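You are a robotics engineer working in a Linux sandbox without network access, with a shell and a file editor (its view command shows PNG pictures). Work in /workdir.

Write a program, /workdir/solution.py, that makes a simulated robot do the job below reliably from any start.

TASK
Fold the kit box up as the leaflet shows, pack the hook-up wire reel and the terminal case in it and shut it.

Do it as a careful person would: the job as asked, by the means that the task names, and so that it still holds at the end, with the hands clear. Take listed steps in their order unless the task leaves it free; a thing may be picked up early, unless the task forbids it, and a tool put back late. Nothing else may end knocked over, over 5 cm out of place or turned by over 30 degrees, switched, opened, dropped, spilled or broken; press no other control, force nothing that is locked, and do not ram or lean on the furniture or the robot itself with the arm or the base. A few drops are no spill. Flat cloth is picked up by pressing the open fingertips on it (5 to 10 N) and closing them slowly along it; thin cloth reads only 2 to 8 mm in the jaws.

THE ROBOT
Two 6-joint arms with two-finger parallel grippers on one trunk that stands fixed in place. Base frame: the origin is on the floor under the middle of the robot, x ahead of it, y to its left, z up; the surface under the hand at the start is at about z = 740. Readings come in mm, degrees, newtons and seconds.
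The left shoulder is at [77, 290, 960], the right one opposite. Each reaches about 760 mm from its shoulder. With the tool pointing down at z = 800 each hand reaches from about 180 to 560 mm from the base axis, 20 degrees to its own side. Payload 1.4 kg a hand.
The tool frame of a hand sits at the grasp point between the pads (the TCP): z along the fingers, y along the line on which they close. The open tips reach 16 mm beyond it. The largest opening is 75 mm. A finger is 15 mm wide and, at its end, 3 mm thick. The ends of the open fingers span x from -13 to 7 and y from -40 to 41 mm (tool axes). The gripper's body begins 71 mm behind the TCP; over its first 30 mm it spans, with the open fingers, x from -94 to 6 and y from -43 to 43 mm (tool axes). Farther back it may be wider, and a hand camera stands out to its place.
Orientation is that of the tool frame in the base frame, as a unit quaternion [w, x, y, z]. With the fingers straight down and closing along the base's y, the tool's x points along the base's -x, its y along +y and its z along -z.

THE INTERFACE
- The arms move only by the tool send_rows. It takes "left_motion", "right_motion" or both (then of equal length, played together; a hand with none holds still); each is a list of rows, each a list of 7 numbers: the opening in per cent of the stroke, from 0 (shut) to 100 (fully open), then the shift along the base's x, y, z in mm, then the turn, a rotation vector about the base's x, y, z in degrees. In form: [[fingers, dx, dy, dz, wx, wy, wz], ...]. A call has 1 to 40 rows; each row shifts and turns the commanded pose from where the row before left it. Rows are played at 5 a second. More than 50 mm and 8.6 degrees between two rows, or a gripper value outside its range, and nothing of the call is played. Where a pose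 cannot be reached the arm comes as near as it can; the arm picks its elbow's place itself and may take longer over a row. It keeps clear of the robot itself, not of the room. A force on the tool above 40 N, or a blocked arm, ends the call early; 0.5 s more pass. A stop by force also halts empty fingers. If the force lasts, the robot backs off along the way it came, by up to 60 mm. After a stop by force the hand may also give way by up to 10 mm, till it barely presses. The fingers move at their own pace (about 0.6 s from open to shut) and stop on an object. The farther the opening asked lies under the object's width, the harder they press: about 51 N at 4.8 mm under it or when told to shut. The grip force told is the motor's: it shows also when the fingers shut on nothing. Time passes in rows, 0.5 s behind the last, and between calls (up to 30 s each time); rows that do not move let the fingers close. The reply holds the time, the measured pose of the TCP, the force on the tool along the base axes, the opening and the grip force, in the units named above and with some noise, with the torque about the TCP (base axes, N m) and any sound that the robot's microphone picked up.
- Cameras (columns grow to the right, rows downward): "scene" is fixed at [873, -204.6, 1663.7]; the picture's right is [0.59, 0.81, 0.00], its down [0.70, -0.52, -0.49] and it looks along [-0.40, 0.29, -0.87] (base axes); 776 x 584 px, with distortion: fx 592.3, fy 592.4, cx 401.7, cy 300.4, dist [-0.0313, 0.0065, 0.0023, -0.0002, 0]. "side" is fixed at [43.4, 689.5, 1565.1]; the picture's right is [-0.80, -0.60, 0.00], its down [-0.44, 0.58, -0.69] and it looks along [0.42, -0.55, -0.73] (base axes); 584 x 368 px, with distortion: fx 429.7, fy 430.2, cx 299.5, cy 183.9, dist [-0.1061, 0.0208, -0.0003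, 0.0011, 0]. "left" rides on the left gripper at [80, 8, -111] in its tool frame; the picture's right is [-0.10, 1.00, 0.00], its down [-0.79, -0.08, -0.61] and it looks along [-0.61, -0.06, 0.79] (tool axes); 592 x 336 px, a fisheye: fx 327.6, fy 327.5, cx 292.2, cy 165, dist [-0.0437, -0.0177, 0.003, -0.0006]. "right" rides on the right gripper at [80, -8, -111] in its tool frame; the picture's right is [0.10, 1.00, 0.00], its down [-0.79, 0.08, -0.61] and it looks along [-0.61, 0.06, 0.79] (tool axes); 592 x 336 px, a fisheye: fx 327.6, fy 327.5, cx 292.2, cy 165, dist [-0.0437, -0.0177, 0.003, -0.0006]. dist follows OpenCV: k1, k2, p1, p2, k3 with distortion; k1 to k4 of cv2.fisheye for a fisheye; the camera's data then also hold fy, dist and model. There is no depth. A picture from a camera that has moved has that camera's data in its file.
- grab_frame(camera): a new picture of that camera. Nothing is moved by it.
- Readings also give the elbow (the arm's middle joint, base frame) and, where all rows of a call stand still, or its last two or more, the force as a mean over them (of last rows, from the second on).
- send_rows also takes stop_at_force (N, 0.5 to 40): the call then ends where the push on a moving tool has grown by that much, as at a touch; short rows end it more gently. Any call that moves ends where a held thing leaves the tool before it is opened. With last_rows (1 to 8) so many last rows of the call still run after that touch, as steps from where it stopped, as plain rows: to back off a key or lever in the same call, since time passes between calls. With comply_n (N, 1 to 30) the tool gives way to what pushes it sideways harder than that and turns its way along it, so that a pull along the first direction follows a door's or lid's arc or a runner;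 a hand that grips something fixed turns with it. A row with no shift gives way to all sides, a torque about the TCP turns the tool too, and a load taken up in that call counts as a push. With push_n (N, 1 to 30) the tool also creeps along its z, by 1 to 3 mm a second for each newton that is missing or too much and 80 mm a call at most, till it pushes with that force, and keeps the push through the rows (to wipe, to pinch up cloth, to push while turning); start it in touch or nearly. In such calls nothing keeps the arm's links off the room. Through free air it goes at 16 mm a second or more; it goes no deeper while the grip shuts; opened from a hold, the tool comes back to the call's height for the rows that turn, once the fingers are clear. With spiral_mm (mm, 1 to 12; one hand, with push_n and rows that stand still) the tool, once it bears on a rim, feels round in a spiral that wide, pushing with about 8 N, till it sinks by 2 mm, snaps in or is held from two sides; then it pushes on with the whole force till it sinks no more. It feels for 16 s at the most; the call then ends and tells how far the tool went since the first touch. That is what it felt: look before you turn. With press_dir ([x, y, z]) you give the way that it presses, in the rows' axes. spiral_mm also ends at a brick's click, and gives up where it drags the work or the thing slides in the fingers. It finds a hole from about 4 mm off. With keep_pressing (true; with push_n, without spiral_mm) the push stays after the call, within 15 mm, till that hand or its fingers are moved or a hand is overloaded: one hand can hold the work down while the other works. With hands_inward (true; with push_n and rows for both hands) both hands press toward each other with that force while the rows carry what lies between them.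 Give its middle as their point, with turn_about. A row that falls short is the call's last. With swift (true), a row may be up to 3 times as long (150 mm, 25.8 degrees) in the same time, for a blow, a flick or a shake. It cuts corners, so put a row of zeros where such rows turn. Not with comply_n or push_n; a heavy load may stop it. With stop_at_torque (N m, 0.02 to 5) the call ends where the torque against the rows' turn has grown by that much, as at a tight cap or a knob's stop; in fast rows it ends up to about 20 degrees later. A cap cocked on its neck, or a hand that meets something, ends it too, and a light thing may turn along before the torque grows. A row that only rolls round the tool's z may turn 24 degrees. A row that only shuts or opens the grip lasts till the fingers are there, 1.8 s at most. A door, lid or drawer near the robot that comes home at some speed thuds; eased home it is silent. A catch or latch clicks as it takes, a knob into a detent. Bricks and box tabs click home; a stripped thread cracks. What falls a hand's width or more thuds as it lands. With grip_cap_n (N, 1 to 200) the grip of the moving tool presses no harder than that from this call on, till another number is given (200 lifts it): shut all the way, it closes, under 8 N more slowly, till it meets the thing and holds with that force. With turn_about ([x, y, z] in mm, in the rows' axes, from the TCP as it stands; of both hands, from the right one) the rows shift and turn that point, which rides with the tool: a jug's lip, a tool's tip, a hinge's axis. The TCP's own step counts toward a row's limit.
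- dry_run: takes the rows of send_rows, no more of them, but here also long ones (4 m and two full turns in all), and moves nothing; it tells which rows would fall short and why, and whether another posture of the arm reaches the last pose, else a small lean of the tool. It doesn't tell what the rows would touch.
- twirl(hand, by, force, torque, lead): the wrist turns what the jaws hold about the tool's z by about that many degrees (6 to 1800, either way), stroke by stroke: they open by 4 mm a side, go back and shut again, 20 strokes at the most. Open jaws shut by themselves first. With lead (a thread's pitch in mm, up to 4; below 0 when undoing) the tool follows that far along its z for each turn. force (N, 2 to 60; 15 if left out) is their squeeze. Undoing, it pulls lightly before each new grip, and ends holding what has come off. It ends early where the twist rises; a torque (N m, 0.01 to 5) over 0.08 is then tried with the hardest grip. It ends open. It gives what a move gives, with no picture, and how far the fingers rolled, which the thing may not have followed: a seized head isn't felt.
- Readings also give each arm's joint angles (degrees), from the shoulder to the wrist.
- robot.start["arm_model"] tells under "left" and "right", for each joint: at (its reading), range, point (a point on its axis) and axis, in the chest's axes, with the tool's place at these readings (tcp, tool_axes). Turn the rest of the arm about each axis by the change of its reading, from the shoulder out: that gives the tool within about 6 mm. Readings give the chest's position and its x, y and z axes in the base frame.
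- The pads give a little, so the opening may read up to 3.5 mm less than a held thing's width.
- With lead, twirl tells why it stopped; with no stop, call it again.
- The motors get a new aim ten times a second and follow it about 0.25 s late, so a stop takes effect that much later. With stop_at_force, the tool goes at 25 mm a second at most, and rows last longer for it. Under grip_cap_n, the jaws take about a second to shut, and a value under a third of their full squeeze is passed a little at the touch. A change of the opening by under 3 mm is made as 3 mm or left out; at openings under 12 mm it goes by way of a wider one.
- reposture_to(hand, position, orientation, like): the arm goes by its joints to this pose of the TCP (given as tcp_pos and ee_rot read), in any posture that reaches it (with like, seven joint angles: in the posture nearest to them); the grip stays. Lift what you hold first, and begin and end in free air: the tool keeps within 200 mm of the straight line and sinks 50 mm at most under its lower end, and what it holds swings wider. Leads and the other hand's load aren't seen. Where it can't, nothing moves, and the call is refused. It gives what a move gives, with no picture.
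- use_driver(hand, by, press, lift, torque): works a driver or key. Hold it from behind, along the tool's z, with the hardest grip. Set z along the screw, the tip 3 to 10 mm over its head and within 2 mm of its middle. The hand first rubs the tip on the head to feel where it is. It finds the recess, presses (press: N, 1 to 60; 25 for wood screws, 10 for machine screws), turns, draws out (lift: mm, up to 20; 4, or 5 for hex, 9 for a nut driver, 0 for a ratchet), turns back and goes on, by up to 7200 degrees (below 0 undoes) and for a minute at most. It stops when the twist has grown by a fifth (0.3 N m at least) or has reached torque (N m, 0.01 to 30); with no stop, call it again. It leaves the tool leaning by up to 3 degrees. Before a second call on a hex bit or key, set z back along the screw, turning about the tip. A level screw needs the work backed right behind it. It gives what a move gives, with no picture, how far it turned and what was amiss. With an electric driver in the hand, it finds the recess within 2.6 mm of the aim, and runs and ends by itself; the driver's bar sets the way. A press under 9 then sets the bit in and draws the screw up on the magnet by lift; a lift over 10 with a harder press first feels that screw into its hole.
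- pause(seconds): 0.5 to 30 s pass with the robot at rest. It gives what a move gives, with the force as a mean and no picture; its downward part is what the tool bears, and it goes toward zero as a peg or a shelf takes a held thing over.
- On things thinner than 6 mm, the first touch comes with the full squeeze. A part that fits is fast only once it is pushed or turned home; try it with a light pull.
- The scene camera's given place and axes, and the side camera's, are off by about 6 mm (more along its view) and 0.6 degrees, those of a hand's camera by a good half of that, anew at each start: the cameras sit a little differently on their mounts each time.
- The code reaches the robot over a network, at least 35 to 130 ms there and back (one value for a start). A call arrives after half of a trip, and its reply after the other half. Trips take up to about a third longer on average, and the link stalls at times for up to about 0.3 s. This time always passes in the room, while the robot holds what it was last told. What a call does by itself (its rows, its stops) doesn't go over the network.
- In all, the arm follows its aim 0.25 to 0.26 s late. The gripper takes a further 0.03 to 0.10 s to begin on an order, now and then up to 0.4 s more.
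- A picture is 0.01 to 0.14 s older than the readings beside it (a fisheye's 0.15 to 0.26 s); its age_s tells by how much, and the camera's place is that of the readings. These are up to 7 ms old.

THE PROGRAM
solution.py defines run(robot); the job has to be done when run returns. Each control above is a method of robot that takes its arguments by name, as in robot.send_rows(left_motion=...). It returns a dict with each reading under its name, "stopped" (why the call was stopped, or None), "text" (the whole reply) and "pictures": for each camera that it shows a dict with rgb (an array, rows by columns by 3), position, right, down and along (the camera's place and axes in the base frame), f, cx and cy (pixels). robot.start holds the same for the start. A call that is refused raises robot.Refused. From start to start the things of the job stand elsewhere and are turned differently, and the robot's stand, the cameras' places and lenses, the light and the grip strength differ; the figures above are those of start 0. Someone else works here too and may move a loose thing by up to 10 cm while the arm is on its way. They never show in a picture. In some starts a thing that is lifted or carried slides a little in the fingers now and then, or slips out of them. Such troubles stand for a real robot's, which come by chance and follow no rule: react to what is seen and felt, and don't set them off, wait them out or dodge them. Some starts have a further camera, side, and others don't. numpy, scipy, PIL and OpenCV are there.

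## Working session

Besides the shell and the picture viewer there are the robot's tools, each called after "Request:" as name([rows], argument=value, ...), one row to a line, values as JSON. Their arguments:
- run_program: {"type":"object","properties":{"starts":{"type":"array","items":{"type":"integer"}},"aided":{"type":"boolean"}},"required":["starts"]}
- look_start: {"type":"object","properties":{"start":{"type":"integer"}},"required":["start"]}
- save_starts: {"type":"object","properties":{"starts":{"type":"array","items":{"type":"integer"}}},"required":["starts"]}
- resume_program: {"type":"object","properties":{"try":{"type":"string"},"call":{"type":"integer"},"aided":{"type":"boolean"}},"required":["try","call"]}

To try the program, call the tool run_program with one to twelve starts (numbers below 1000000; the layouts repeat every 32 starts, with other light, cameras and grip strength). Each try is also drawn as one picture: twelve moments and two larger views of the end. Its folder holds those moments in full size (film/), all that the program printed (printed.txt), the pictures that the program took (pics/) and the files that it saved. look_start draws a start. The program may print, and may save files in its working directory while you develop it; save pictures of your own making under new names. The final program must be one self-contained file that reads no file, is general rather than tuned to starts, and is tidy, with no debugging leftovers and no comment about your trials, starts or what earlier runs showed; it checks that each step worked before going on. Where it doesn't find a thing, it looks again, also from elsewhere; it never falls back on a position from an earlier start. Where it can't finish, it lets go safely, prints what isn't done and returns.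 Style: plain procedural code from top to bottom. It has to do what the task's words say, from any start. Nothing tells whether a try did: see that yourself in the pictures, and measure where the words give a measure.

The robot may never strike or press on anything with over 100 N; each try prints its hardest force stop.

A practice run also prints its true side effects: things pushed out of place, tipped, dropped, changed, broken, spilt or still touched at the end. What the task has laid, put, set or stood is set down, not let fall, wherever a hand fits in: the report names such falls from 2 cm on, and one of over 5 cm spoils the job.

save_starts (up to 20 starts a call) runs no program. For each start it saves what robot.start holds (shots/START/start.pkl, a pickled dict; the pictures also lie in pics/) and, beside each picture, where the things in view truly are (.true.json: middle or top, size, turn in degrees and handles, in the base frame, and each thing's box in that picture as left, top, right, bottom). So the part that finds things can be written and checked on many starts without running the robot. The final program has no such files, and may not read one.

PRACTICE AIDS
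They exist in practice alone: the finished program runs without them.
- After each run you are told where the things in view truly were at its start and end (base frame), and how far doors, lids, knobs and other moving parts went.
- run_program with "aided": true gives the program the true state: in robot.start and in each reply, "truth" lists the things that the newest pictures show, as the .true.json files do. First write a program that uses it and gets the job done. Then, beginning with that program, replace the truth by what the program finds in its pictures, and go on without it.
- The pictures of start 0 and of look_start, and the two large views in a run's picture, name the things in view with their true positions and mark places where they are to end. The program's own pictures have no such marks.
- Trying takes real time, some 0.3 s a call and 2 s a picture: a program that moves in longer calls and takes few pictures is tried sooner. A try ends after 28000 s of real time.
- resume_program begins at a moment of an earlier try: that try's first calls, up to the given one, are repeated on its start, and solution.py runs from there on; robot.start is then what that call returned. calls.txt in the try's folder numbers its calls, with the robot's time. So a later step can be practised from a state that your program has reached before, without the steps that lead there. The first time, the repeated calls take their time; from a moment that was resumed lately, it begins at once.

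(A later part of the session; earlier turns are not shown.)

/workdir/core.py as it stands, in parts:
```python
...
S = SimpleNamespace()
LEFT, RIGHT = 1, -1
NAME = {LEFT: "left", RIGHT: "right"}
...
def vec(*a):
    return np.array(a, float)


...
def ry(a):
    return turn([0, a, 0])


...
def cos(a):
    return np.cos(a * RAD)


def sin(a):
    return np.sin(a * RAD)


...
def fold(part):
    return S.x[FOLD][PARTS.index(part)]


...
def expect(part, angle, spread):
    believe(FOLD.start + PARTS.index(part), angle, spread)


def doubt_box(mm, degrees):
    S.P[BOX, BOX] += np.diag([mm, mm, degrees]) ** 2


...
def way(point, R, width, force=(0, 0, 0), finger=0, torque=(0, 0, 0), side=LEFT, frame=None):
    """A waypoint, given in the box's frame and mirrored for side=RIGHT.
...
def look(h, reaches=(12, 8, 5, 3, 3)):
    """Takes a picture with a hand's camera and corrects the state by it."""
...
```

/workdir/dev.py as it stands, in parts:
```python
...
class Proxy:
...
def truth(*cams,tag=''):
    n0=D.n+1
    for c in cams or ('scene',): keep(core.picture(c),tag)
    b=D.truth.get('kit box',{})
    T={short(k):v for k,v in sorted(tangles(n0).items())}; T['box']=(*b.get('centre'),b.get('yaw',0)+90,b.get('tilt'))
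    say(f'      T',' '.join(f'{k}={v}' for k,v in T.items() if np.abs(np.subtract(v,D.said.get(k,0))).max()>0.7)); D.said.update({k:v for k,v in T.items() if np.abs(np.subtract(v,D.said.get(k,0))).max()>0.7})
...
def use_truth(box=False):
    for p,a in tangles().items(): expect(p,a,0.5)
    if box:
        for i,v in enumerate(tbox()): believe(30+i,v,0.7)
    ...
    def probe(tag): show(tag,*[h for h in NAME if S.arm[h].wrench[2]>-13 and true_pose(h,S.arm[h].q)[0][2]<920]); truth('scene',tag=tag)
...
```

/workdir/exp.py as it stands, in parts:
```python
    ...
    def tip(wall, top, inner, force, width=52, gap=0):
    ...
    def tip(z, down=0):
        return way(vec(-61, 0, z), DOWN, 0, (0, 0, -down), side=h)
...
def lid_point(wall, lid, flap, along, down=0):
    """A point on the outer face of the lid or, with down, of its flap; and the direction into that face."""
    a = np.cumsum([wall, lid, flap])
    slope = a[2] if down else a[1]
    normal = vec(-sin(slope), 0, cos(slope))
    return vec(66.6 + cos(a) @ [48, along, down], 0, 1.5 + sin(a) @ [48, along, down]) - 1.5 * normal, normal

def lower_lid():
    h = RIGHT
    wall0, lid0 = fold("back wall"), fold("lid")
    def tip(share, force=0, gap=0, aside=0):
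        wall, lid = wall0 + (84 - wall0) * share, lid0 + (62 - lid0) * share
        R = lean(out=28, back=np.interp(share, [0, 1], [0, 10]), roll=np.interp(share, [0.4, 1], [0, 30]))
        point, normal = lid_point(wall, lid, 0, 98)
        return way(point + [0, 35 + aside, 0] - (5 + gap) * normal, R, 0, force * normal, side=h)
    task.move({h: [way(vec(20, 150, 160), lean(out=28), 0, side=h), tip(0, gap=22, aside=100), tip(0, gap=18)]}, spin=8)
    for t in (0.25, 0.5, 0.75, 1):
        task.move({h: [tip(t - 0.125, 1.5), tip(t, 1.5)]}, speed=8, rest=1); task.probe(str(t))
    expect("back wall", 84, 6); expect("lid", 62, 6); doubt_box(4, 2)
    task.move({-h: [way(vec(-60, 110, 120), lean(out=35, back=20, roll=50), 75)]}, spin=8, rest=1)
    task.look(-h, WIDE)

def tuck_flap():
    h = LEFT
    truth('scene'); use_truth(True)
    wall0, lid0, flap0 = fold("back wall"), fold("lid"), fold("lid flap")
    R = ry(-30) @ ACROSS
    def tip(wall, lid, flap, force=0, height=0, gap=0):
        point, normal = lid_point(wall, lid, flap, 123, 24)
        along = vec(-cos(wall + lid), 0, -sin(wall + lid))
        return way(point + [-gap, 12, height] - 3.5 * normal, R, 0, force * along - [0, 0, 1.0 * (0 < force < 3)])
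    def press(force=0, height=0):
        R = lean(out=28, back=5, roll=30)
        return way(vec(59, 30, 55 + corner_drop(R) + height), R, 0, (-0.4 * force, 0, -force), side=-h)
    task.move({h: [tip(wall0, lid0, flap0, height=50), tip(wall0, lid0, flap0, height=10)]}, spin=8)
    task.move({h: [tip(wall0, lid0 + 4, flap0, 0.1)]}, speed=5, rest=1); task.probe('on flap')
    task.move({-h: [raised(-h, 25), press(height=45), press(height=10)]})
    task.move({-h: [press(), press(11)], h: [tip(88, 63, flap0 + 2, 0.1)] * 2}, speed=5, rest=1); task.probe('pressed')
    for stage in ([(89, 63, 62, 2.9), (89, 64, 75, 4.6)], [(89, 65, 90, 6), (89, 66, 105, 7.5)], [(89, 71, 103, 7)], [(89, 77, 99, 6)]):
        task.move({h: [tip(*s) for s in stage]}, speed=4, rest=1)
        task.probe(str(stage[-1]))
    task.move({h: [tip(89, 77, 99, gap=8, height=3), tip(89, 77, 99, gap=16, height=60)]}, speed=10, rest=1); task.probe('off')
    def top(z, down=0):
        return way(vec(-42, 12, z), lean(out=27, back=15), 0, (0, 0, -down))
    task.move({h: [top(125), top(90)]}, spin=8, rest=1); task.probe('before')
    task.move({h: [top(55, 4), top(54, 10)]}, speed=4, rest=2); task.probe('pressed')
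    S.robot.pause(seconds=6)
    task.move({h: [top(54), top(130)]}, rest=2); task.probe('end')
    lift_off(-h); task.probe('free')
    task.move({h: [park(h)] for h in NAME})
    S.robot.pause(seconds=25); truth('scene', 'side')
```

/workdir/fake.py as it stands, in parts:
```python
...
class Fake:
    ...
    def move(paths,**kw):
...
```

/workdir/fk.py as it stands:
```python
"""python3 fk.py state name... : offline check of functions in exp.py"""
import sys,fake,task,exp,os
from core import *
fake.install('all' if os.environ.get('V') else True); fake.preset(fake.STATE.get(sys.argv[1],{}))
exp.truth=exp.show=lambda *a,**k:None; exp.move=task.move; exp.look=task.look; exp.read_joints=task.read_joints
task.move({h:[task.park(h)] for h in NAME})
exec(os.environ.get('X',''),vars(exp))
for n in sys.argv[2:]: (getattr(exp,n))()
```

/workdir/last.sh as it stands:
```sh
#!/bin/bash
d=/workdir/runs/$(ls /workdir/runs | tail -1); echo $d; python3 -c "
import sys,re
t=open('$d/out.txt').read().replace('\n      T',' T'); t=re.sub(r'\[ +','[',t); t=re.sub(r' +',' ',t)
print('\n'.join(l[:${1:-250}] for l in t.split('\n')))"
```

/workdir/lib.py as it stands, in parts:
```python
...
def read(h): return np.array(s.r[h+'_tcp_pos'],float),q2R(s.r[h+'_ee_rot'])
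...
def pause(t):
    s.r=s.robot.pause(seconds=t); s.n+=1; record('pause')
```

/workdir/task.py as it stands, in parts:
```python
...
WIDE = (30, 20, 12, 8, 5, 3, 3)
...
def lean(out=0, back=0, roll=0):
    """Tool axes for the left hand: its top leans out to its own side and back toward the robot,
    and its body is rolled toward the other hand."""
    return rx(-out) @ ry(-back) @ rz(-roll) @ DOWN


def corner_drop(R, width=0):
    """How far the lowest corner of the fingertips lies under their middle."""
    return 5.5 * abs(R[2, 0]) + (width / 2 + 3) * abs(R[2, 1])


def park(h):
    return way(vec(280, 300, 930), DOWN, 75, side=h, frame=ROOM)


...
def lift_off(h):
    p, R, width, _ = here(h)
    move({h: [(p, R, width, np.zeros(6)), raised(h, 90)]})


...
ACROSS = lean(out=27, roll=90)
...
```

Request:
resume_program(try="040_start0", call=323, aided=true)

```text
start 0: the program ran to its end; ended at 600 s after 42 calls; force stops 0; side effects: none; picture: runs/041_start0/film.png
truly, at the start (base frame, mm): kit box middle [400.0, -46.0, 741.0], turned -103.0 degrees; hook-up wire reel middle [387.0, -248.0, 749.0], turned -128.0 degrees; kit box inside top [401.0, -46.0, 743.0], turned -103.0 degrees; terminal case middle [378.0, 189.0, 749.0], turned -97.0 degrees; kit box right front ear middle [287.0, -129.0, 741.0], turned to -0.0 degrees (shut 90.0, open 0.0); kit box left front ear middle [333.0, 77.0, 741.0], turned to -0.0 degrees (shut 90.0, open 0.0); kit box right side middle [377.0, -149.0, 741.0], turned to -0.0 degrees (shut 90.0, open 0.0); kit box front wall middle [311.0, -26.0, 741.0], turned to -0.0 degrees (shut 90.0, open 0.0); kit box wall top middle [284.0, -20.0, 741.0], turned to -0.0 degrees (shut 90.0, open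 0.0); kit box inner wall middle [258.0, -14.0, 741.0], turned to 0.0 degrees (shut 90.0, open 0.0); kit box left side middle [423.0, 57.0, 741.0], turned to -0.0 degrees (shut 90.0, open 0.0); kit box right back ear middle [465.0, -169.0, 741.0], turned to 0.0 degrees (shut 90.0, open 0.0); kit box back wall middle [488.0, -66.0, 741.0], turned to -0.0 degrees (shut 90.0, open 0.0); kit box left back ear middle [511.0, 37.0, 741.0], turned to 0.0 degrees (shut 90.0, open 0.0); kit box right lid wing middle [554.0, -178.0, 741.0], turned to 0.0 degrees (shut 90.0, open 0.0); kit box lid middle [572.0, -84.0, 741.0], turned to -0.0 degrees (shut 90.0, open 0.0)
truly, at the end (base frame, mm): kit box middle [299.0, 71.0, 741.0], turned -153.0 degrees; hook-up wire reel middle [387.0, -248.0, 749.0], turned -128.0 degrees; kit box inside top [300.0, 69.0, 743.0], turned -153.0 degrees; terminal case middle [378.0, 189.0, 749.0], turned -97.0 degrees; kit box wall top middle [271.0, 128.0, 790.0], turned to 90.2 degrees (shut 90.0, open 0.0); kit box front wall middle [269.0, 131.0, 766.0], turned to 89.4 degrees (shut 90.0, open 0.0); kit box inner wall middle [272.0, 124.0, 766.0], turned to 88.9 degrees (shut 90.0, open 0.0); kit box right lid wing middle [274.0, -42.0, 838.0], turned to 103.2 degrees (shut 90.0, open 0.0); kit box left side middle [372.0, 107.0, 766.0], turned to 91.3 degrees (shut 90.0, open 0.0); kit box lid flap middle [343.0, -16.0, 909.0], turned to 50.5 degrees (shut 90.0, open 0.0); kit box lid middle [347.0, -25.0, 834.0], turned to 45.3 degrees (shut 90.0, open 0.0); kit box left lid wing middle [405.0, 23.0, 838.0], turned to 103.2 degrees (shut 90.0, open 0.0); kit box right side middle [226.0, 34.0, 766.0], turned to 89.2 degrees (shut 90.0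, open 0.0); kit box left back ear middle [376.0, 38.0, 765.0], turned to 87.7 degrees (shut 90.0, open 0.0); kit box right back ear middle [279.0, -12.0, 766.0], turned to 85.4 degrees (shut 90.0, open 0.0); kit box back wall middle [337.0, -5.0, 757.0], turned to 40.8 degrees (shut 90.0, open 0.0)
truly, parts that move: kit box right front ear turns from 90 (shut) to 0 (open) degrees: -0 at the start, -0 to 89.6 on the way, 89.6 at the end; kit box left front ear turns from 90 (shut) to 0 (open) degrees: -0 at the start, -0 to -0 on the way, -0 at the end; kit box right side turns from 90 (shut) to 0 (open) degrees: -0 at the start, -0 to 89.2 on the way, 89.2 at the end; kit box front wall turns from 90 (shut) to 0 (open) degrees: -0 at the start, -0 to 89.4 on the way, 89.4 at the end; kit box wall top turns from 90 (shut) to 0 (open) degrees: -0 at the start, -0 to 90.4 on the way, 90.2 at the end; kit box inner wall turns from 90 (shut) to 0 (open) degrees: 0 at the start, 0 to 88.9 on the way, 88.9 at the end; kit box left side turns from 90 (shut) to 0 (open) degrees: -0 at the start, -0 to 91.6 on the way, 91.3 at the end; kit box right back ear turns from 90 (shut) to 0 (open) degrees: 0 at the start, 0 to 90 on the way, 85.4 at the end
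```

```bash
cd /workdir && ./last.sh 300
```

```text
/workdir/runs/041_start0
 T bw=44.4 fw=89.4 iw=88.9 lbe=88.0 llw=103.4 ls=91.4 l=45.3 lf=50.6 rbe=85.7 rlw=103.6 rs=89.2 wt=90.3 box=(410.0, -5.0, 741.0, -12.0, 0)
== checkpoint fixb call 324 t=518.1 cpu=1
[326] 0.25 r: tip[62. -40.4 125.1] lag[-15.6 -5.4 -12.1] F[-0.3 -0.7 0.1] w0.0 T bw=53.5 l=49.4 rbe=86.7 box=(391.0, -1.0, 741.0, -19.0, 0)
[328] 0.5 r: tip[38.3 -37.7 128.2] lag[-9.1 -2.7 -6.3] F[1.7 0.5 0.7] w0.0 T bw=57.2 l=51.7 box=(382.0, 1.0, 741.0, -22.0, 0)
[330] 0.75 r: tip[11.8 -38.5 118.7] lag[-7.3 -3.5 -6.2] F[1.4 1. 0.3] w0.0 T bw=60.7 l=54.0 box=(366.0, 6.0, 741.0, -26.0, 0)
[332] 1 r: tip[-12.2 -40. 102.9] lag[-6.2 -5. -6.5] F[1.5 1.5 -0.6] w0.0 T bw=62.9 l=56.0 rbe=87.5 box=(347.0, 15.0, 741.0, -32.0, 0)
[335] look l 16/225 box [415.7 -7.8 -10.8] err [69.7 -22.8 22.2] rbe=86~0/87.4 bw=82~2/62.3 l=62~2/55.8
== checkpoint lower_lid call 335 t=531.9 cpu=1 T box=(346.0, 15.0, 741.0, -33.0, 0)
[338] on flap l: tip[-3. 13. 154.9] lag[-3.4 1. -1.3] F[0.2 1. 1.3] w0.0 r: tip[66.9 -23.8 102.8] lag[-4.5 -7.1 -6.6] F[1.3 1. 0.3] w0.0 T bw=60.3 l=62.1 lf=53.7 box=(345.0, 16.0, 741.0, -33.0, 0)
[341] pressed l: tip[-69.5 13.3 101.7] lag[-6.2 1.3 -2.5] F[0.2 0.2 -0.9] w0.0 r: tip[20.4 -88. 11.6] lag[-38.6 -58. -46.2] F[0.8 -0.5 0.7] w0.0 T bw=53.0 l=51.0 lf=50.4 rbe=86.6 box=(298.0, 51.0, 741.0, -52.0, 0)
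[343] (89, 64, 75, 4.6) l: tip[-46.9 12.8 100.9] lag[15.1 0.8 10. ] F[0. 0. 0.5] w0.0 r: tip[20.3 -88.1 11.5] lag[-38.7 -58.1 -46.2] F[-0.4 -1.1 -0.3] w0.0 T 
[345] (89, 66, 105, 7.5) l: tip[-21.5 15.4 99.6] lag[31.6 3.4 20.9] F[-0.9 -0.5 0.2] w0.0 r: tip[20.1 -88.2 11.4] lag[-38.9 -58.2 -46.3] F[0.4 -0.4 0.6] w0.0 T 
[347] (89, 71, 103, 7) l: tip[-21.5 15.3 92.5] lag[34.5 3.3 24.2] F[-0.7 0.7 0.9] w0.0 r: tip[20. -88.3 11.4] lag[-39. -58.3 -46.3] F[1.2 0.1 0.3] w0.0 T box=(297.0, 51.0, 741.0, -52.0, 0)
[349] (89, 77, 99, 6) l: tip[-24.1 14.2 81.4] lag[34.9 2.2 25.7] F[0.3 0.2 0.7] w0.0 r: tip[20. -88.4 11.3] lag[-39. -58.4 -46.4] F[0.1 -0.5 1.2] w0.0 T box=(297.0, 51.0, 741.0, -53.0, 0)
[351] off l: tip[-75.2 11.7 118.4] lag[-0.3 -0.3 2.7] F[0. 0. -0.6] w0.0 r: tip[19.6 -88.5 11.3] lag[-39.4 -58.5 -46.4] F[0.5 -0.6 1.2] w0.0 T box=(297.0, 52.0, 741.0, -53.0, 0)
[353] before l: tip[-40.9 11.2 90.9] lag[1.1 -0.8 0.9] F[-0.8 -0.1 0.9] w0.0 r: tip[19.4 -89. 10.6] lag[-39.6 -59. -47.2] F[-0.5 0.5 0.6] w0.0 T bw=39.2 l=49.9 lf=59.3 rbe=85.5 box=(298.0, 67.0, 741.0, -61.0, 0)
[355] pressed l: tip[-67.3 20.8 28.6] lag[-25.3 8.8 -25.4] F[0.1 0.9 1.2] w0.0 r: tip[19.3 -89.2 10.5] lag[-39.7 -59.2 -47.3] F[-0.9 -0.1 0.3] w0.0 T bw=37.9 l=47.8 lf=50.7 box=(299.0, 70.0, 741.0, -63.0, 0)
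[358] end l: tip[-42.1 13. 131.8] lag[-0.1 1. 1.8] F[-0.4 -0.9 -1.4] w0.0 r: tip[18.6 -89.5 10.2] lag[-40.4 -59.5 -47.6] F[0.7 0.2 0.5] w0.0 T 
[360] free l: tip[-41.9 13. 132. ] lag[0.1 1. 2. ] F[0.1 0.6 -1. ] w0.0 r: tip[56.5 -28.9 148.7] lag[-2.5 1.1 0.9] F[-0.8 -0.2 -0.7] w0.0 T bw=40.8 l=45.3 box=(299.0, 71.0, 741.0, -63.0, 0) T 
== checkpoint tuck_flap call 365 t=574.4 cpu=2
```

```bash
cd /workdir && python3 - <<'E'
s=open('exp.py').read()
a=s.index("def lower_lid"); b=s.index("def tuck_flap")
s=s[:a]+'''def at_hinge(wall, lid, forward=0, down=0, gap=0, aside=0):
    R = lean(out=np.interp(wall, [55, 90], [58, 35]), roll=np.interp(wall, [60, 90], [0, 25]))
    point, normal = lid_point(wall, lid, 0, 9)
    stand_off = 5.5 * abs(normal @ R[:, 0]) + 3 * abs(normal @ R[:, 1])
    return way(point + [0, 25 + aside, 0] - (stand_off + gap) * normal, R, 0, (-forward, 0, -down), side=RIGHT)

def lower_lid():
    h = LEFT
    wall0, lid0 = fold("back wall"), fold("lid")
    def hold(down=0, height=0, push=0):
        return way(vec(-63 - height, 5, 54 + height), ry(-40) @ lean(out=20, roll=90), 0, (push, 0, -down))
    task.move({h: [hold(height=50), hold(height=10)], -h: [way(vec(60, 170, 130), lean(out=45), 0, side=-h), at_hinge(wall0, lid0, gap=20, aside=100)]}, spin=8)
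    task.move({h: [hold(), hold(9)]}, speed=5)
    task.move({-h: [at_hinge(wall0, lid0, gap=14)]}, rest=1); task.probe('behind')
    for stage in ([(wall0, lid0, 0.5), (58, lid0, 3.2), (70, lid0, 4)], [(80, lid0, 4.5, 1), (89, lid0 + 2, 5.5, 3)], [(89, lid0 + 4, 5.5, 9)]):
        task.move({-h: [at_hinge(*s) for s in stage], h: [hold(9, push=0.5 * s[2]) for s in stage]}, speed=6, rest=1); task.probe(str(stage[-1]))
    expect("back wall", 89, 2); expect("lid", lid0 + 5, 6); doubt_box(3, 2)
    task.move({h: [hold(), hold(height=25), way(vec(-80, 110, 110), lean(out=35, back=20, roll=50), 75)]}, spin=8, rest=1)
    task.look(h, WIDE)

'''+s[b:]
a=s.index("    def press(force=0, height=0):\n        R = lean(out=28, back=5, roll=30)"); b=s.index("        task.move({h: [tip(*s) for s in stage]}, speed=4, rest=1)")
s=s[:a]+'''    task.move({h: [tip(wall0, lid0, flap0, height=50, gap=20), tip(wall0, lid0, flap0, height=10)]}, spin=8)
    task.move({h: [tip(wall0, lid0, flap0), tip(89, 63, flap0 + 3, 0.1)], -h: [at_hinge(89, lid0, 5.5, 9), at_hinge(89, 63, 4.5, 11)]}, speed=6, rest=1); task.probe('on flap')
    for stage in ([(89, 63, 62, 2.9), (89, 64, 75, 4.6)], [(89, 65, 90, 6), (89, 66, 105, 7.5)], [(89, 71, 103, 7)], [(89, 77, 99, 6)]):
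'''+s[b:]
s=s.replace("lean(out=27, back=15), 0, (0, 0, -down))\n    task.move({h: [top(125)","lean(out=27, back=15), 0, (0, 0, -down))\n    task.move({h: [top(125)")
open('exp.py','w').write(s)
E
X="S.x[BOX]=410,-5,-10; use_truth=lambda *a:0; [expect(p,a,1) for p,a in (('back wall',45),('lid',45),('lid flap',49),('left lid wing',103),('right lid wing',103))]" V=1 python3 fk.py raise_back lower_lid tuck_flap 2>&1 | tail -32
```

```text
<module>:6 gap (187, 'w5', 'w5') lim (18, 'r', 4) low (277, 'body') box (226, 'body', 'front wall') plat (148, 'finger')
lower_lid:237 gap (224, 'finger', 'finger') lim (22, 'r', 4) low (54, 'body') box (81, 'body', 'lid flap') plat (155, 'finger')
lower_lid:238 gap (219, 'finger', 'finger') lim (34, 'l', 3) low (85, 'body') box (69, 'body', 'left side') plat (47, 'body')
lower_lid:239 gap (172, 'body', 'cam') lim (32, 'r', 5) low (54, 'body') box (13, 'body', 'lid') plat (262, 'cam')
lower_lid:241 gap (123, 'body', 'cam') lim (34, 'l', 3) low (85, 'body') box (68, 'body', 'left side') plat (47, 'body')
lower_lid:241 gap (107, 'body', 'cam') lim (34, 'l', 3) low (86, 'body') box (68, 'body', 'left side') plat (55, 'body')
lower_lid:241 gap (107, 'body', 'cam') lim (34, 'l', 3) low (86, 'body') box (68, 'body', 'left side') plat (57, 'body')
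lower_lid:243 gap (78, 'finger', 'finger') lim (32, 'l', 3) low (86, 'body') box (22, 'body', 'lid flap') plat (62, 'body')
tuck_flap:255 gap (85, 'finger', 'body') lim (44, 'l', 3) low (157, 'cam') box (69, 'body', 'left lid wing') plat (154, 'body')
tuck_flap:256 gap (83, 'finger', 'body') lim (49, 'r', 4) low (103, 'body') box (31, 'cam', 'lid flap') plat (181, 'cam')
tuck_flap:258 gap (86, 'finger', 'body') lim (40, 'l', 3) low (134, 'body') box (42, 'body', 'lid flap') plat (118, 'body')
tuck_flap:258 gap (74, 'finger', 'body') lim (42, 'l', 3) low (123, 'body') box (27, 'body', 'lid flap') plat (136, 'body')
tuck_flap:258 gap (77, 'finger', 'body') lim (40, 'l', 3) low (112, 'body') box (20, 'body', 'lid flap') plat (131, 'body')
tuck_flap:258 gap (77, 'finger', 'body') lim (39, 'l', 3) low (100, 'body') box (11, 'body', 'lid flap') plat (123, 'body')
tuck_flap:260 gap (91, 'finger', 'body') lim (36, 'l', 3) low (102, 'body') box (18, 'body', 'lid flap') plat (96, 'body')
tuck_flap:263 gap (82, 'finger', 'body') lim (44, 'l', 3) low (144, 'body') box (19, 'body', 'left lid wing') plat (133, 'body')
tuck_flap:264 gap (87, 'body', 'body') lim (59, 'l', 3) low (107, 'body') box (-3, 'motor', 'left lid wing') plat (94, 'cam')
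tuck_flap:266 gap (77, 'finger', 'body') lim (60, 'l', 3) low (107, 'body') box (-3, 'motor', 'left lid wing') plat (102, 'cam')
lift_off:86 gap (68, 'body', 'body') lim (42, 'r', 4) low (104, 'body') box (31, 'cam', 'lid flap') plat (196, 'cam')
tuck_flap:268 gap (110, 'body', 'body') lim (20, 'r', 4) low (202, 'body') box (90, 'cam', 'lid') plat (145, 'finger')
```

Request:
resume_program(try="040_start0", call=323, aided=true)

```text
start 0: the program ran to its end; ended at 600 s after 40 calls; force stops 0; side effects: none; picture: runs/042_start0/film.png
truly, at the start (base frame, mm): kit box middle [400.0, -46.0, 741.0], turned -103.0 degrees; hook-up wire reel middle [387.0, -248.0, 749.0], turned -128.0 degrees; kit box inside top [401.0, -46.0, 743.0], turned -103.0 degrees; terminal case middle [378.0, 189.0, 749.0], turned -97.0 degrees; kit box right front ear middle [287.0, -129.0, 741.0], turned to -0.0 degrees (shut 90.0, open 0.0); kit box left front ear middle [333.0, 77.0, 741.0], turned to -0.0 degrees (shut 90.0, open 0.0); kit box right side middle [377.0, -149.0, 741.0], turned to -0.0 degrees (shut 90.0, open 0.0); kit box front wall middle [311.0, -26.0, 741.0], turned to -0.0 degrees (shut 90.0, open 0.0); kit box wall top middle [284.0, -20.0, 741.0], turned to -0.0 degrees (shut 90.0, open 0.0); kit box inner wall middle [258.0, -14.0, 741.0], turned to 0.0 degrees (shut 90.0, open 0.0); kit box left side middle [423.0, 57.0, 741.0], turned to -0.0 degrees (shut 90.0, open 0.0); kit box right back ear middle [465.0, -169.0, 741.0], turned to 0.0 degrees (shut 90.0, open 0.0); kit box back wall middle [488.0, -66.0, 741.0], turned to -0.0 degrees (shut 90.0, open 0.0); kit box left back ear middle [511.0, 37.0, 741.0], turned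 to 0.0 degrees (shut 90.0, open 0.0); kit box right lid wing middle [554.0, -178.0, 741.0], turned to 0.0 degrees (shut 90.0, open 0.0); kit box lid middle [572.0, -84.0, 741.0], turned to -0.0 degrees (shut 90.0, open 0.0)
truly, at the end (base frame, mm): kit box middle [398.0, -2.0, 741.0], turned -118.0 degrees; hook-up wire reel middle [387.0, -248.0, 749.0], turned -128.0 degrees; kit box inside top [399.0, -3.0, 743.0], turned -118.0 degrees; terminal case middle [378.0, 189.0, 749.0], turned -97.0 degrees; kit box right lid wing middle [420.0, -97.0, 836.0], turned to 103.3 degrees (shut 90.0, open 0.0); kit box right side middle [359.0, -74.0, 766.0], turned to 89.3 degrees (shut 90.0, open 0.0); kit box wall top middle [341.0, 27.0, 790.0], turned to 89.9 degrees (shut 90.0, open 0.0); kit box lid flap middle [452.0, -31.0, 916.0], turned to 1.0 degrees (shut 90.0, open 0.0); kit box right back ear middle [429.0, -81.0, 766.0], turned to 86.4 degrees (shut 90.0, open 0.0); kit box front wall middle [338.0, 29.0, 766.0], turned to 89.4 degrees (shut 90.0, open 0.0); kit box left side middle [435.0, 70.0, 766.0], turned to 91.3 degrees (shut 90.0, open 0.0); kit box inner wall middle [345.0, 26.0, 766.0], turned to 89.3 degrees (shut 90.0, open 0.0); kit box lid middle [470.0, -40.0, 838.0], turned to 54.3 degrees (shut 90.0, open 0.0); kit box left lid wing middle [488.0, 33.0, 836.0], turned to 103.3 degrees (shut 90.0, open 0.0); kit box back wall middle [470.0, -40.0, 760.0], turned to 50.2 degrees (shut 90.0, open 0.0); kit box left back ear middle [479.0, 16.0, 765.0], turned to 88.1 degrees (shut 90.0, open 0.0)
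truly, parts that move: kit box right front ear turns from 90 (shut) to 0 (open) degrees: -0 at the start, -0 to -0 on the way, -0 at the end; kit box left front ear turns from 90 (shut) to 0 (open) degrees: -0 at the start, -0 to -0 on the way, -0 at the end; kit box right side turns from 90 (shut) to 0 (open) degrees: -0 at the start, -0 to 89.3 on the way, 89.3 at the end; kit box front wall turns from 90 (shut) to 0 (open) degrees: -0 at the start, -0 to 90.6 on the way, 89.4 at the end; kit box wall top turns from 90 (shut) to 0 (open) degrees: -0 at the start, -0 to 90.3 on the way, 89.9 at the end; kit box inner wall turns from 90 (shut) to 0 (open) degrees: 0 at the start, 0 to 89.3 on the way, 89.3 at the end; kit box left side turns from 90 (shut) to 0 (open) degrees: -0 at the start, -0 to 91.4 on the way, 91.3 at the end; kit box right back ear turns from 90 (shut) to 0 (open) degrees: 0 at the start, 0 to 90.1 on the way, 86.4 at the end
```

```bash
cd /workdir && ./last.sh 300
```

```text
/workdir/runs/042_start0
 T bw=44.4 fw=89.4 iw=88.9 lbe=88.0 llw=103.4 ls=91.4 l=45.3 lf=50.6 rbe=85.7 rlw=103.6 rs=89.2 wt=90.3 box=(410.0, -5.0, 741.0, -12.0, 0)
== checkpoint fixb call 324 t=518.1 cpu=1
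[327] behind l: tip[-64.6 1.9 55.7] lag[-1.6 -3.1 1.7] F[-2.9 0. 11.6] w0.0 r: tip[122.1 -24.4 43.5] lag[0.1 0.6 -0.5] F[-0.2 -0.2 1.4] w0.0 T fw=90.5 box=(411.0, -6.0, 741.0, -12.0, 0)
[329] (70, np.float64(45.3), 4) l: tip[-64.3 2.5 55.7] lag[-1.3 -2.5 1.7] F[-5.4 1. 13.1] w0.0 r: tip[73. -21.1 59.1] lag[-12.7 3.9 1.2] F[1.9 -0.3 0.7] w0.0 T bw=89.1 lbe=89.6 l=47.4 rbe=89.5
[331] (89, np.float64(47.3), 5.5, 3) l: tip[-64.2 2.9 55.5] lag[-1.2 -2.1 1.5] F[-7.9 1.5 14.9] w0.0 r: tip[52.5 -19.9 66.6] lag[-12.8 5.1 6.4] F[4.2 -0.1 4.4] w0.0 T bw=90.5 l=62.4
[333] (89, np.float64(49.3), 5.5, 9) l: tip[-64.2 2.9 55.5] lag[-1.2 -2.1 1.5] F[-7.7 1.4 14.1] w0.0 r: tip[53.6 -20.8 66.5] lag[-11.2 4.2 6.4] F[5.5 -0.5 11.6] w0.0 T 
[336] look l 44/237 box [406.9 -9.1 -16.2] err [3.9 -9.1 10.8] lbe=88~0/90.1 rbe=86~0/90.1 bw=91~2/90.6 l=52~2/85.7 lf=51~0/32.1
== checkpoint lower_lid call 336 t=536.5 cpu=1 T l=85.7 lf=32.1 box=(403.0, 0.0, 741.0, -27.0, 0)
[339] on flap l: tip[-71.3 12.1 105.5] lag[-5.7 0.1 -3.7] F[0.6 -0.8 -1.4] w0.0 r: tip[43.9 -23.4 56.2] lag[-18.3 1.6 -2.6] F[1.2 2. 8.7] w0.0 T fw=89.4 box=(397.0, -1.0, 741.0, -28.0, 0)
[341] (89, 64, 75, 4.6) l: tip[-48.7 13.5 97.7] lag[13.2 1.5 6.9] F[-0.5 0.2 0.8] w0.0 r: tip[43.8 -23.7 56.2] lag[-18.4 1.3 -2.7] F[1.6 1. 9.4] w0.0 T 
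[343] (89, 66, 105, 7.5) l: tip[-23.7 14.8 99. ] lag[29.4 2.8 20.3] F[-1.5 -0.2 -0.1] w0.0 r: tip[43.7 -24. 56.2] lag[-18.5 1. -2.7] F[0.8 2.2 8.6] w0.0 T 
[345] (89, 71, 103, 7) l: tip[-23.5 14.3 90.6] lag[32.6 2.3 22.3] F[0.4 0.7 0.1] w0.0 r: tip[43.7 -24.1 56.1] lag[-18.6 0.9 -2.8] F[2.4 2.4 9.8] w0.0 T 
[347] (89, 77, 99, 6) l: tip[-26. 12.8 80.3] lag[32.9 0.8 24.5] F[0.2 0.1 0.5] w0.0 r: tip[43.5 -24.3 56. ] lag[-18.7 0.7 -2.9] F[2.4 1.8 9.2] w0.0 T 
[349] off l: tip[-75.6 13.1 116.9] lag[-0.7 1.1 1.1] F[0. 0.6 -0.2] w0.0 r: tip[43. -24.7 55.9] lag[-19.2 0.3 -3. ] F[0.7 1.8 8.7] w0.0 T lf=30.9 box=(396.0, -2.0, 741.0, -28.0, 0)
[351] before l: tip[-44.5 12.3 88.2] lag[-2.5 0.3 -1.8] F[0.4 -0.6 0.4] w0.0 r: tip[42.7 -25.1 55.9] lag[-19.6 -0.1 -3. ] F[1. 2. 9.1] w0.0 T 
[353] pressed l: tip[-50.5 12. 52.3] lag[-8.5 -0. -1.7] F[-0.2 2.4 13.5] w0.0 r: tip[42.3 -26.4 54.5] lag[-19.9 -1.4 -4.4] F[1.8 2.9 6.3] w0.0 T bw=89.6 l=90.1 lf=-29.3 box=(395.0, -2.0, 741.0, -28.0, 0)
[356] end l: tip[-43.8 12.8 131.6] lag[-1.8 0.8 1.6] F[-0.1 0.5 -0.3] w0.0 r: tip[43.3 -27.1 54.6] lag[-19. -2.1 -4.3] F[1.6 1.6 9.8] w0.0 T bw=87.7 l=91.5 lf=-11.6
[358] free l: tip[-43.6 12.6 131.8] lag[-1.6 0.6 1.8] F[-0.1 0. -0.4] w0.0 r: tip[60. -25.2 149.2] lag[-2.3 -0.1 0.3] F[-0.7 -0.2 -0.3] w0.0 T bw=82.9 l=64.5 lf=-2.9 box=(398.0, -3.0, 741.0, -28.0, 0) T bw=50.2 lbe=88.1 l=54.3 lf=1.0 rbe=86.4 box=(398.0, -2.0, 741.0, -28.0, 0)
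== checkpoint tuck_flap call 363 t=574.8 cpu=2
```

```bash
cd /workdir && python3 - <<'E'
s=open('exp.py').read()
a=s.index("def at_hinge")
s=s[:a]+'''def at_hinge(wall, lid, forward=0, down=0, gap=0, aside=0):
    R = lean(out=np.interp(wall, [55, 85], [58, 35]), roll=np.interp(wall, [60, 85], [0, 20]))
    point, normal = lid_point(wall, lid, 0, 5)
    return way(point + [5.5 + gap, 18 + aside, corner_drop(R)], R, 0, (-forward, 0, -down), side=RIGHT)

def lower_lid():
    h = LEFT
    wall0, lid0 = fold("back wall"), fold("lid")
    def hold(down=0, height=0, push=0):
        return way(vec(-63 - height, 0, 54 + height), ry(-38) @ lean(out=20, roll=90), 0, (push, 0, -down))
    task.move({h: [hold(height=50), hold(height=10)], -h: [way(vec(60, 170, 130), lean(out=45), 0, side=-h), at_hinge(wall0, lid0, gap=20, aside=100)]}, spin=8)
    task.move({h: [hold(), hold(7)]}, speed=5)
    task.move({-h: [at_hinge(wall0, lid0, gap=14)]}, rest=1); task.probe('behind')
    for stage in ([(wall0, lid0), (58, lid0, 1.5), (72, lid0, 2)], [(85, lid0, 2.2), (89, lid0, 2.5, 0.5)], [(89, lid0, 2.5, 4)]):
        task.move({-h: [at_hinge(*s) for s in stage]}, speed=6, rest=1); task.probe(str(stage[-1]))
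    expect("back wall", 89, 2); expect("lid", lid0 + 3, 5); doubt_box(3, 2)
    task.move({h: [hold(), hold(height=25), way(vec(-80, 110, 110), lean(out=35, back=20, roll=50), 75)]}, spin=8, rest=1)
    task.look(h, WIDE)

def tuck_flap():
    h = LEFT
    truth('scene'); use_truth(True)
    wall0, lid0, flap0 = fold("back wall"), fold("lid"), fold("lid flap")
    def tip(wall, lid, flap, force=0, down=0, height=0, gap=0, back=14):
        point, normal = lid_point(wall, lid, flap, 123, 25)
        along = vec(-cos(wall + lid), 0, -sin(wall + lid))
        return way(point + [-gap, 2, height + 2], ry(-back) @ ACROSS, 70, force * along - [0, 0, down], finger=-1)
    task.move({h: [tip(wall0, lid0, flap0, height=40, gap=10), tip(wall0, lid0, flap0, height=10)]}, spin=8)
    task.move({h: [tip(89, a, flap0, 0.2, 0.6) for a in np.linspace(lid0, 63, 3)]}, speed=6, rest=1); task.probe('on flap')
    for stage, press in (([(89, 63, 62, 2.3, 0.5), (89, 64, 75, 4)], (3, 6)), ([(89, 65, 90, 5.5), (89, 66, 105, 7)], (4, 10)), ([(89, 71, 103, 6.5)], (4, 10)), ([(89, 77, 99, 5.5)], (4, 10))):
        task.move({h: [tip(*s) for s in stage], -h: [at_hinge(89, 65, *press)] * len(stage)}, speed=4, rest=1)
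        task.probe(str(stage[-1]))
    task.move({h: [tip(89, 77, 99, gap=8, height=3), tip(89, 77, 99, gap=12, height=50)], -h: [at_hinge(89, 70, 2.5, 8)] * 2}, speed=10, rest=1); task.probe('off')
    def top(z, down=0):
        return way(vec(-42, 12, z), lean(out=27, back=15), 0, (0, 0, -down))
    task.move({h: [top(125), top(90)]}, spin=8, rest=1); task.probe('before')
    task.move({h: [top(55, 4), top(54, 10)]}, speed=4, rest=2); task.probe('pressed')
    S.robot.pause(seconds=6)
    task.move({h: [top(54), top(130)]}, rest=2); task.probe('end')
    lift_off(-h); task.probe('free')
    task.move({h: [park(h)] for h in NAME})
    S.robot.pause(seconds=25); truth('scene', 'side')
'''
open('exp.py','w').write(s)
E
X="S.x[BOX]=410,-5,-10; use_truth=lambda *a:0; [expect(p,a,1) for p,a in (('back wall',45),('lid',45),('lid flap',49),('left lid wing',103),('right lid wing',103))]" python3 fk.py raise_back lower_lid tuck_flap 2>&1 | tail -32
```

```text
lower_lid:240 gap (117, 'body', 'cam') lim (36, 'r', 5) low (53, 'body') box (-7, 'motor', 'lid flap') plat (235, 'cam')
lower_lid:240 gap (103, 'body', 'cam') lim (54, 'r', 4) low (98, 'body') box (-19, 'motor', 'right lid wing') plat (220, 'cam')
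lower_lid:240 gap (102, 'body', 'cam') lim (53, 'r', 4) low (103, 'body') box (-19, 'motor', 'lid') plat (213, 'cam')
tuck_flap:254 gap (41, 'finger', 'body') lim (56, 'l', 4) low (167, 'cam') box (37, 'cam', 'lid') plat (170, 'finger')
tuck_flap:256 gap (38, 'finger', 'body') lim (53, 'r', 4) low (101, 'body') box (19, 'cam', 'lid flap') plat (205, 'cam')
tuck_flap:256 gap (35, 'finger', 'body') lim (50, 'r', 4) low (100, 'body') box (20, 'cam', 'lid flap') plat (193, 'cam')
tuck_flap:256 gap (32, 'finger', 'body') lim (50, 'r', 4) low (100, 'body') box (20, 'cam', 'lid flap') plat (193, 'cam')
tuck_flap:256 gap (32, 'finger', 'body') lim (50, 'r', 4) low (100, 'body') box (20, 'cam', 'lid flap') plat (193, 'cam')
tuck_flap:258 gap (37, 'finger', 'body') lim (52, 'r', 4) low (101, 'body') box (20, 'cam', 'lid flap') plat (198, 'cam')
tuck_flap:262 gap (81, 'body', 'body') lim (59, 'l', 3) low (107, 'body') box (-1, 'body', 'lid') plat (94, 'cam')
tuck_flap:264 gap (78, 'finger', 'body') lim (60, 'l', 3) low (107, 'body') box (-1, 'body', 'lid') plat (102, 'cam')
```

Request:
resume_program(try="040_start0", call=323, aided=true)

```text
start 0: the program ran to its end; ended at 598 s after 40 calls; force stops 0; side effects: none; picture: runs/043_start0/film.png
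truly, at the start (base frame, mm): kit box middle [400.0, -46.0, 741.0], turned -103.0 degrees; hook-up wire reel middle [387.0, -248.0, 749.0], turned -128.0 degrees; kit box inside top [401.0, -46.0, 743.0], turned -103.0 degrees; terminal case middle [378.0, 189.0, 749.0], turned -97.0 degrees; kit box right front ear middle [287.0, -129.0, 741.0], turned to -0.0 degrees (shut 90.0, open 0.0); kit box left front ear middle [333.0, 77.0, 741.0], turned to -0.0 degrees (shut 90.0, open 0.0); kit box right side middle [377.0, -149.0, 741.0], turned to -0.0 degrees (shut 90.0, open 0.0); kit box front wall middle [311.0, -26.0, 741.0], turned to -0.0 degrees (shut 90.0, open 0.0); kit box wall top middle [284.0, -20.0, 741.0], turned to -0.0 degrees (shut 90.0, open 0.0); kit box inner wall middle [258.0, -14.0, 741.0], turned to 0.0 degrees (shut 90.0, open 0.0); kit box left side middle [423.0, 57.0, 741.0], turned to -0.0 degrees (shut 90.0, open 0.0); kit box right back ear middle [465.0, -169.0, 741.0], turned to 0.0 degrees (shut 90.0, open 0.0); kit box back wall middle [488.0, -66.0, 741.0], turned to -0.0 degrees (shut 90.0, open 0.0); kit box left back ear middle [511.0, 37.0, 741.0], turned to 0.0 degrees (shut 90.0, open 0.0); kit box right lid wing middle [554.0, -178.0, 741.0], turned to 0.0 degrees (shut 90.0, open 0.0); kit box lid middle [572.0, -84.0, 741.0], turned to -0.0 degrees (shut 90.0, open 0.0)
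truly, at the end (base frame, mm): kit box middle [326.0, -56.0, 741.0], turned -13.0 degrees; hook-up wire reel middle [387.0, -248.0, 749.0], turned -128.0 degrees; kit box inside top [327.0, -54.0, 743.0], turned -13.0 degrees; terminal case middle [378.0, 189.0, 749.0], turned -97.0 degrees; kit box lid flap middle [358.0, 81.0, 908.0], turned to 18.2 degrees (shut 90.0, open 0.0); kit box wall top middle [312.0, -118.0, 790.0], turned to 90.0 degrees (shut 90.0, open 0.0); kit box front wall middle [311.0, -121.0, 766.0], turned to 89.4 degrees (shut 90.0, open 0.0); kit box left lid wing middle [280.0, 65.0, 837.0], turned to 103.3 degrees (shut 90.0, open 0.0); kit box inner wall middle [313.0, -114.0, 766.0], turned to 89.1 degrees (shut 90.0, open 0.0); kit box lid middle [354.0, 64.0, 830.0], turned to 35.4 degrees (shut 90.0, open 0.0); kit box right side middle [406.0, -74.0, 766.0], turned to 89.4 degrees (shut 90.0, open 0.0); kit box left side middle [248.0, -37.0, 766.0], turned to 91.3 degrees (shut 90.0, open 0.0); kit box right lid wing middle [422.0, 32.0, 837.0], turned to 103.3 degrees (shut 90.0, open 0.0); kit box left back ear middle [288.0, 19.0, 765.0], turned to 87.5 degrees (shut 90.0, open 0.0); kit box back wall middle [346.0, 28.0, 756.0], turned to 37.4 degrees (shut 90.0, open 0.0); kit box right back ear middle [395.0, -4.0, 766.0], turned to 85.0 degrees (shut 90.0, open 0.0)
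truly, parts that move: kit box right front ear turns from 90 (shut) to 0 (open) degrees: -0 at the start, -0 to 90.2 on the way, 90.2 at the end; kit box left front ear turns from 90 (shut) to 0 (open) degrees: -0 at the start, -0 to -0 on the way, -0 at the end; kit box right side turns from 90 (shut) to 0 (open) degrees: -0 at the start, -0 to 89.4 on the way, 89.4 at the end; kit box front wall turns from 90 (shut) to 0 (open) degrees: -0 at the start, -0 to 90 on the way, 89.4 at the end; kit box wall top turns from 90 (shut) to 0 (open) degrees: -0 at the start, -0 to 90.3 on the way, 90 at the end; kit box inner wall turns from 90 (shut) to 0 (open) degrees: 0 at the start, 0 to 89.1 on the way, 89.1 at the end; kit box left side turns from 90 (shut) to 0 (open) degrees: -0 at the start, -0 to 91.4 on the way, 91.3 at the end; kit box right back ear turns from 90 (shut) to 0 (open) degrees: 0 at the start, 0 to 90 on the way, 85 at the end
```

```bash
cd /workdir && ./last.sh 300
```

```text
/workdir/runs/043_start0
 T bw=44.4 fw=89.4 iw=88.9 lbe=88.0 llw=103.4 ls=91.4 l=45.3 lf=50.6 rbe=85.7 rlw=103.6 rs=89.2 wt=90.3 box=(410.0, -5.0, 741.0, -12.0, 0)
== checkpoint fixb call 324 t=518.1 cpu=1
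[327] behind l: tip[-64.6 -2.6 55.7] lag[-1.6 -2.6 1.7] F[-2.1 0.5 9. ] w0.0 r: tip[121.2 -17.5 42.7] lag[-0.8 0.5 0.1] F[-1. -0.6 1.6] w0.0 T rfe=90.0 box=(411.0, -6.0, 741.0, -12.0, 0)
[329] (72, np.float64(45.3), 2) l: tip[-64.5 -2.6 55.7] lag[-1.5 -2.6 1.7] F[-2.3 0.7 10.8] w0.0 r: tip[83.7 -17.2 54.9] lag[-2.3 0.8 -0.1] F[1. 0.1 0.3] w0.0 T bw=80.6 lbe=89.2 rbe=88.9
[331] (89, np.float64(45.3), 2.5, 0.5) l: tip[-64.4 -2.6 55.7] lag[-1.4 -2.6 1.7] F[-3.2 0.6 10.1] w0.0 r: tip[66.4 -14.3 61.4] lag[-4.2 3.7 4.5] F[2.8 1.3 1. ] w0.0 T bw=90.5 lbe=90.0 l=53.7 rbe=90.0
[333] (89, np.float64(45.3), 2.5, 4) l: tip[-64.4 -2.6 55.6] lag[-1.4 -2.6 1.6] F[-2.7 0.8 10.7] w0.0 r: tip[65.8 -15.3 59.9] lag[-4.8 2.7 3.1] F[2.3 -0.1 5. ] w0.0 T l=61.7
[336] look l 95/242 box [410.8 0.4 -19.4] err [6.8 -5.6 1.6] lbe=88~0/89.2 rbe=86~0/88.9 bw=89~1/80.7 l=53~1/60.3
== checkpoint lower_lid call 336 t=535.9 cpu=1 T bw=80.7 lbe=89.2 l=60.3 rbe=88.9 box=(404.0, 6.0, 741.0, -21.0, 0)
[339] on flap l: tip[-31.8 4.1 109.9] lag[-0.9 2.1 0.4] F[0.3 -0.3 1.1] w71.6 r: tip[74.3 -14. 59.1] lag[-7.7 0.8 2.3] F[1.2 -0.2 4.2] w0.0 T bw=81.7 l=61.3
[341] (89, 64, 75, 4) l: tip[-8.8 4. 103.2] lag[17.2 2. 5. ] F[-1.4 0.1 0.1] w68.8 r: tip[45.2 -34.4 36.9] lag[-23.9 -16.4 -18.8] F[1. 0.4 1. ] w0.0 T bw=63.4 l=48.3 lf=51.7 rbe=87.6 box=(361.0, 27.0, 741.0, -29.0, 0)
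[343] (89, 66, 105, 7) l: tip[31.2 0.9 111.2] lag[47.1 -1.1 23.6] F[-0.6 0.4 0.1] w68.8 r: tip[24.3 -55.6 12.8] lag[-44.8 -37.6 -42.9] F[-0. -0.8 0.3] w0.0 T bw=48.2 lbe=88.1 l=49.1 lf=55.4 rbe=86.2 box=(349.0, 42.0, 742.0, -38.0, 0)
[345] (89, 71, 103, 6.5) l: tip[29.9 0.9 104.4] lag[48.7 -1.1 27. ] F[0.5 0.6 1.5] w68.8 r: tip[24.2 -55.5 12.7] lag[-44.9 -37.5 -43.1] F[-0.1 -1.2 0.2] w0.0 T bw=45.4 l=52.6 lf=63.6 box=(349.0, 43.0, 741.0, -39.0, 0)
[347] (89, 77, 99, 5.5) l: tip[26. 0.6 94.3] lag[47.6 -1.4 29.3] F[-0.4 0.7 2.8] w68.8 r: tip[24.6 -55.9 12.5] lag[-44.5 -37.9 -43.2] F[0.6 -0.4 0.7] w0.0 T bw=42.6 l=57.1 lf=78.6 box=(348.0, 44.0, 741.0, -40.0, 0)
[349] off l: tip[-32.7 7. 115. ] lag[0.9 5. 0. ] F[0.1 0.5 -0.1] w68.8 r: tip[30.9 -51.2 12.6] lag[-37.9 -33.2 -42.8] F[-0.9 -0. -0.8] w0.0 T bw=58.0 l=50.9 lf=50.7 rbe=87.1 box=(339.0, 40.0, 741.0, -39.0, 0)
[351] before l: tip[-45.5 8.6 97.3] lag[-3.5 -3.4 7.3] F[-1.8 1.9 4.1] w2.8 r: tip[34.6 -50.4 11.9] lag[-34.3 -32.4 -43.5] F[0.5 1. 0.2] w0.0 T bw=31.0 lbe=87.2 l=59.2 lf=4.9 rbe=85.0 box=(292.0, -106.0, 788.0, 61.0, 32)
[353] pressed l: tip[-58.3 3.1 74.1] lag[-16.3 -8.9 20.1] F[-7.9 6.7 22.5] w2.8 r: tip[37. -51.8 11.4] lag[-31.9 -33.8 -44. ] F[0.1 -1.5 -0.2] w0.0 T bw=34.9 l=53.5 lf=6.3 box=(296.0, -117.0, 780.0, 65.0, 35)
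[356] end l: tip[-60.1 12.5 117.1] lag[-18.1 0.5 -12.9] F[-0.5 -0.5 -2.2] w2.2 r: tip[35.6 -41.6 21. ] lag[-33.2 -23.6 -34.4] F[0.1 1. 1.4] w0.0 T l=31.9 lf=3.7 box=(303.0, -101.0, 750.0, 69.0, 5)
[358] free l: tip[-56. 13.1 120.4] lag[-14. 1.1 -9.6] F[-0.1 -0.1 -1.4] w2.2 r: tip[67.7 -16.5 143.6] lag[-1.2 1.5 -1.8] F[1. 0.6 -0.8] w0.0 T l=28.0 box=(310.0, -101.0, 746.0, 69.0, 2) T bw=37.4 l=35.4 lf=18.2 box=(326.0, -56.0, 741.0, 77.0, 0)
== checkpoint tuck_flap call 363 t=572.0 cpu=2
```

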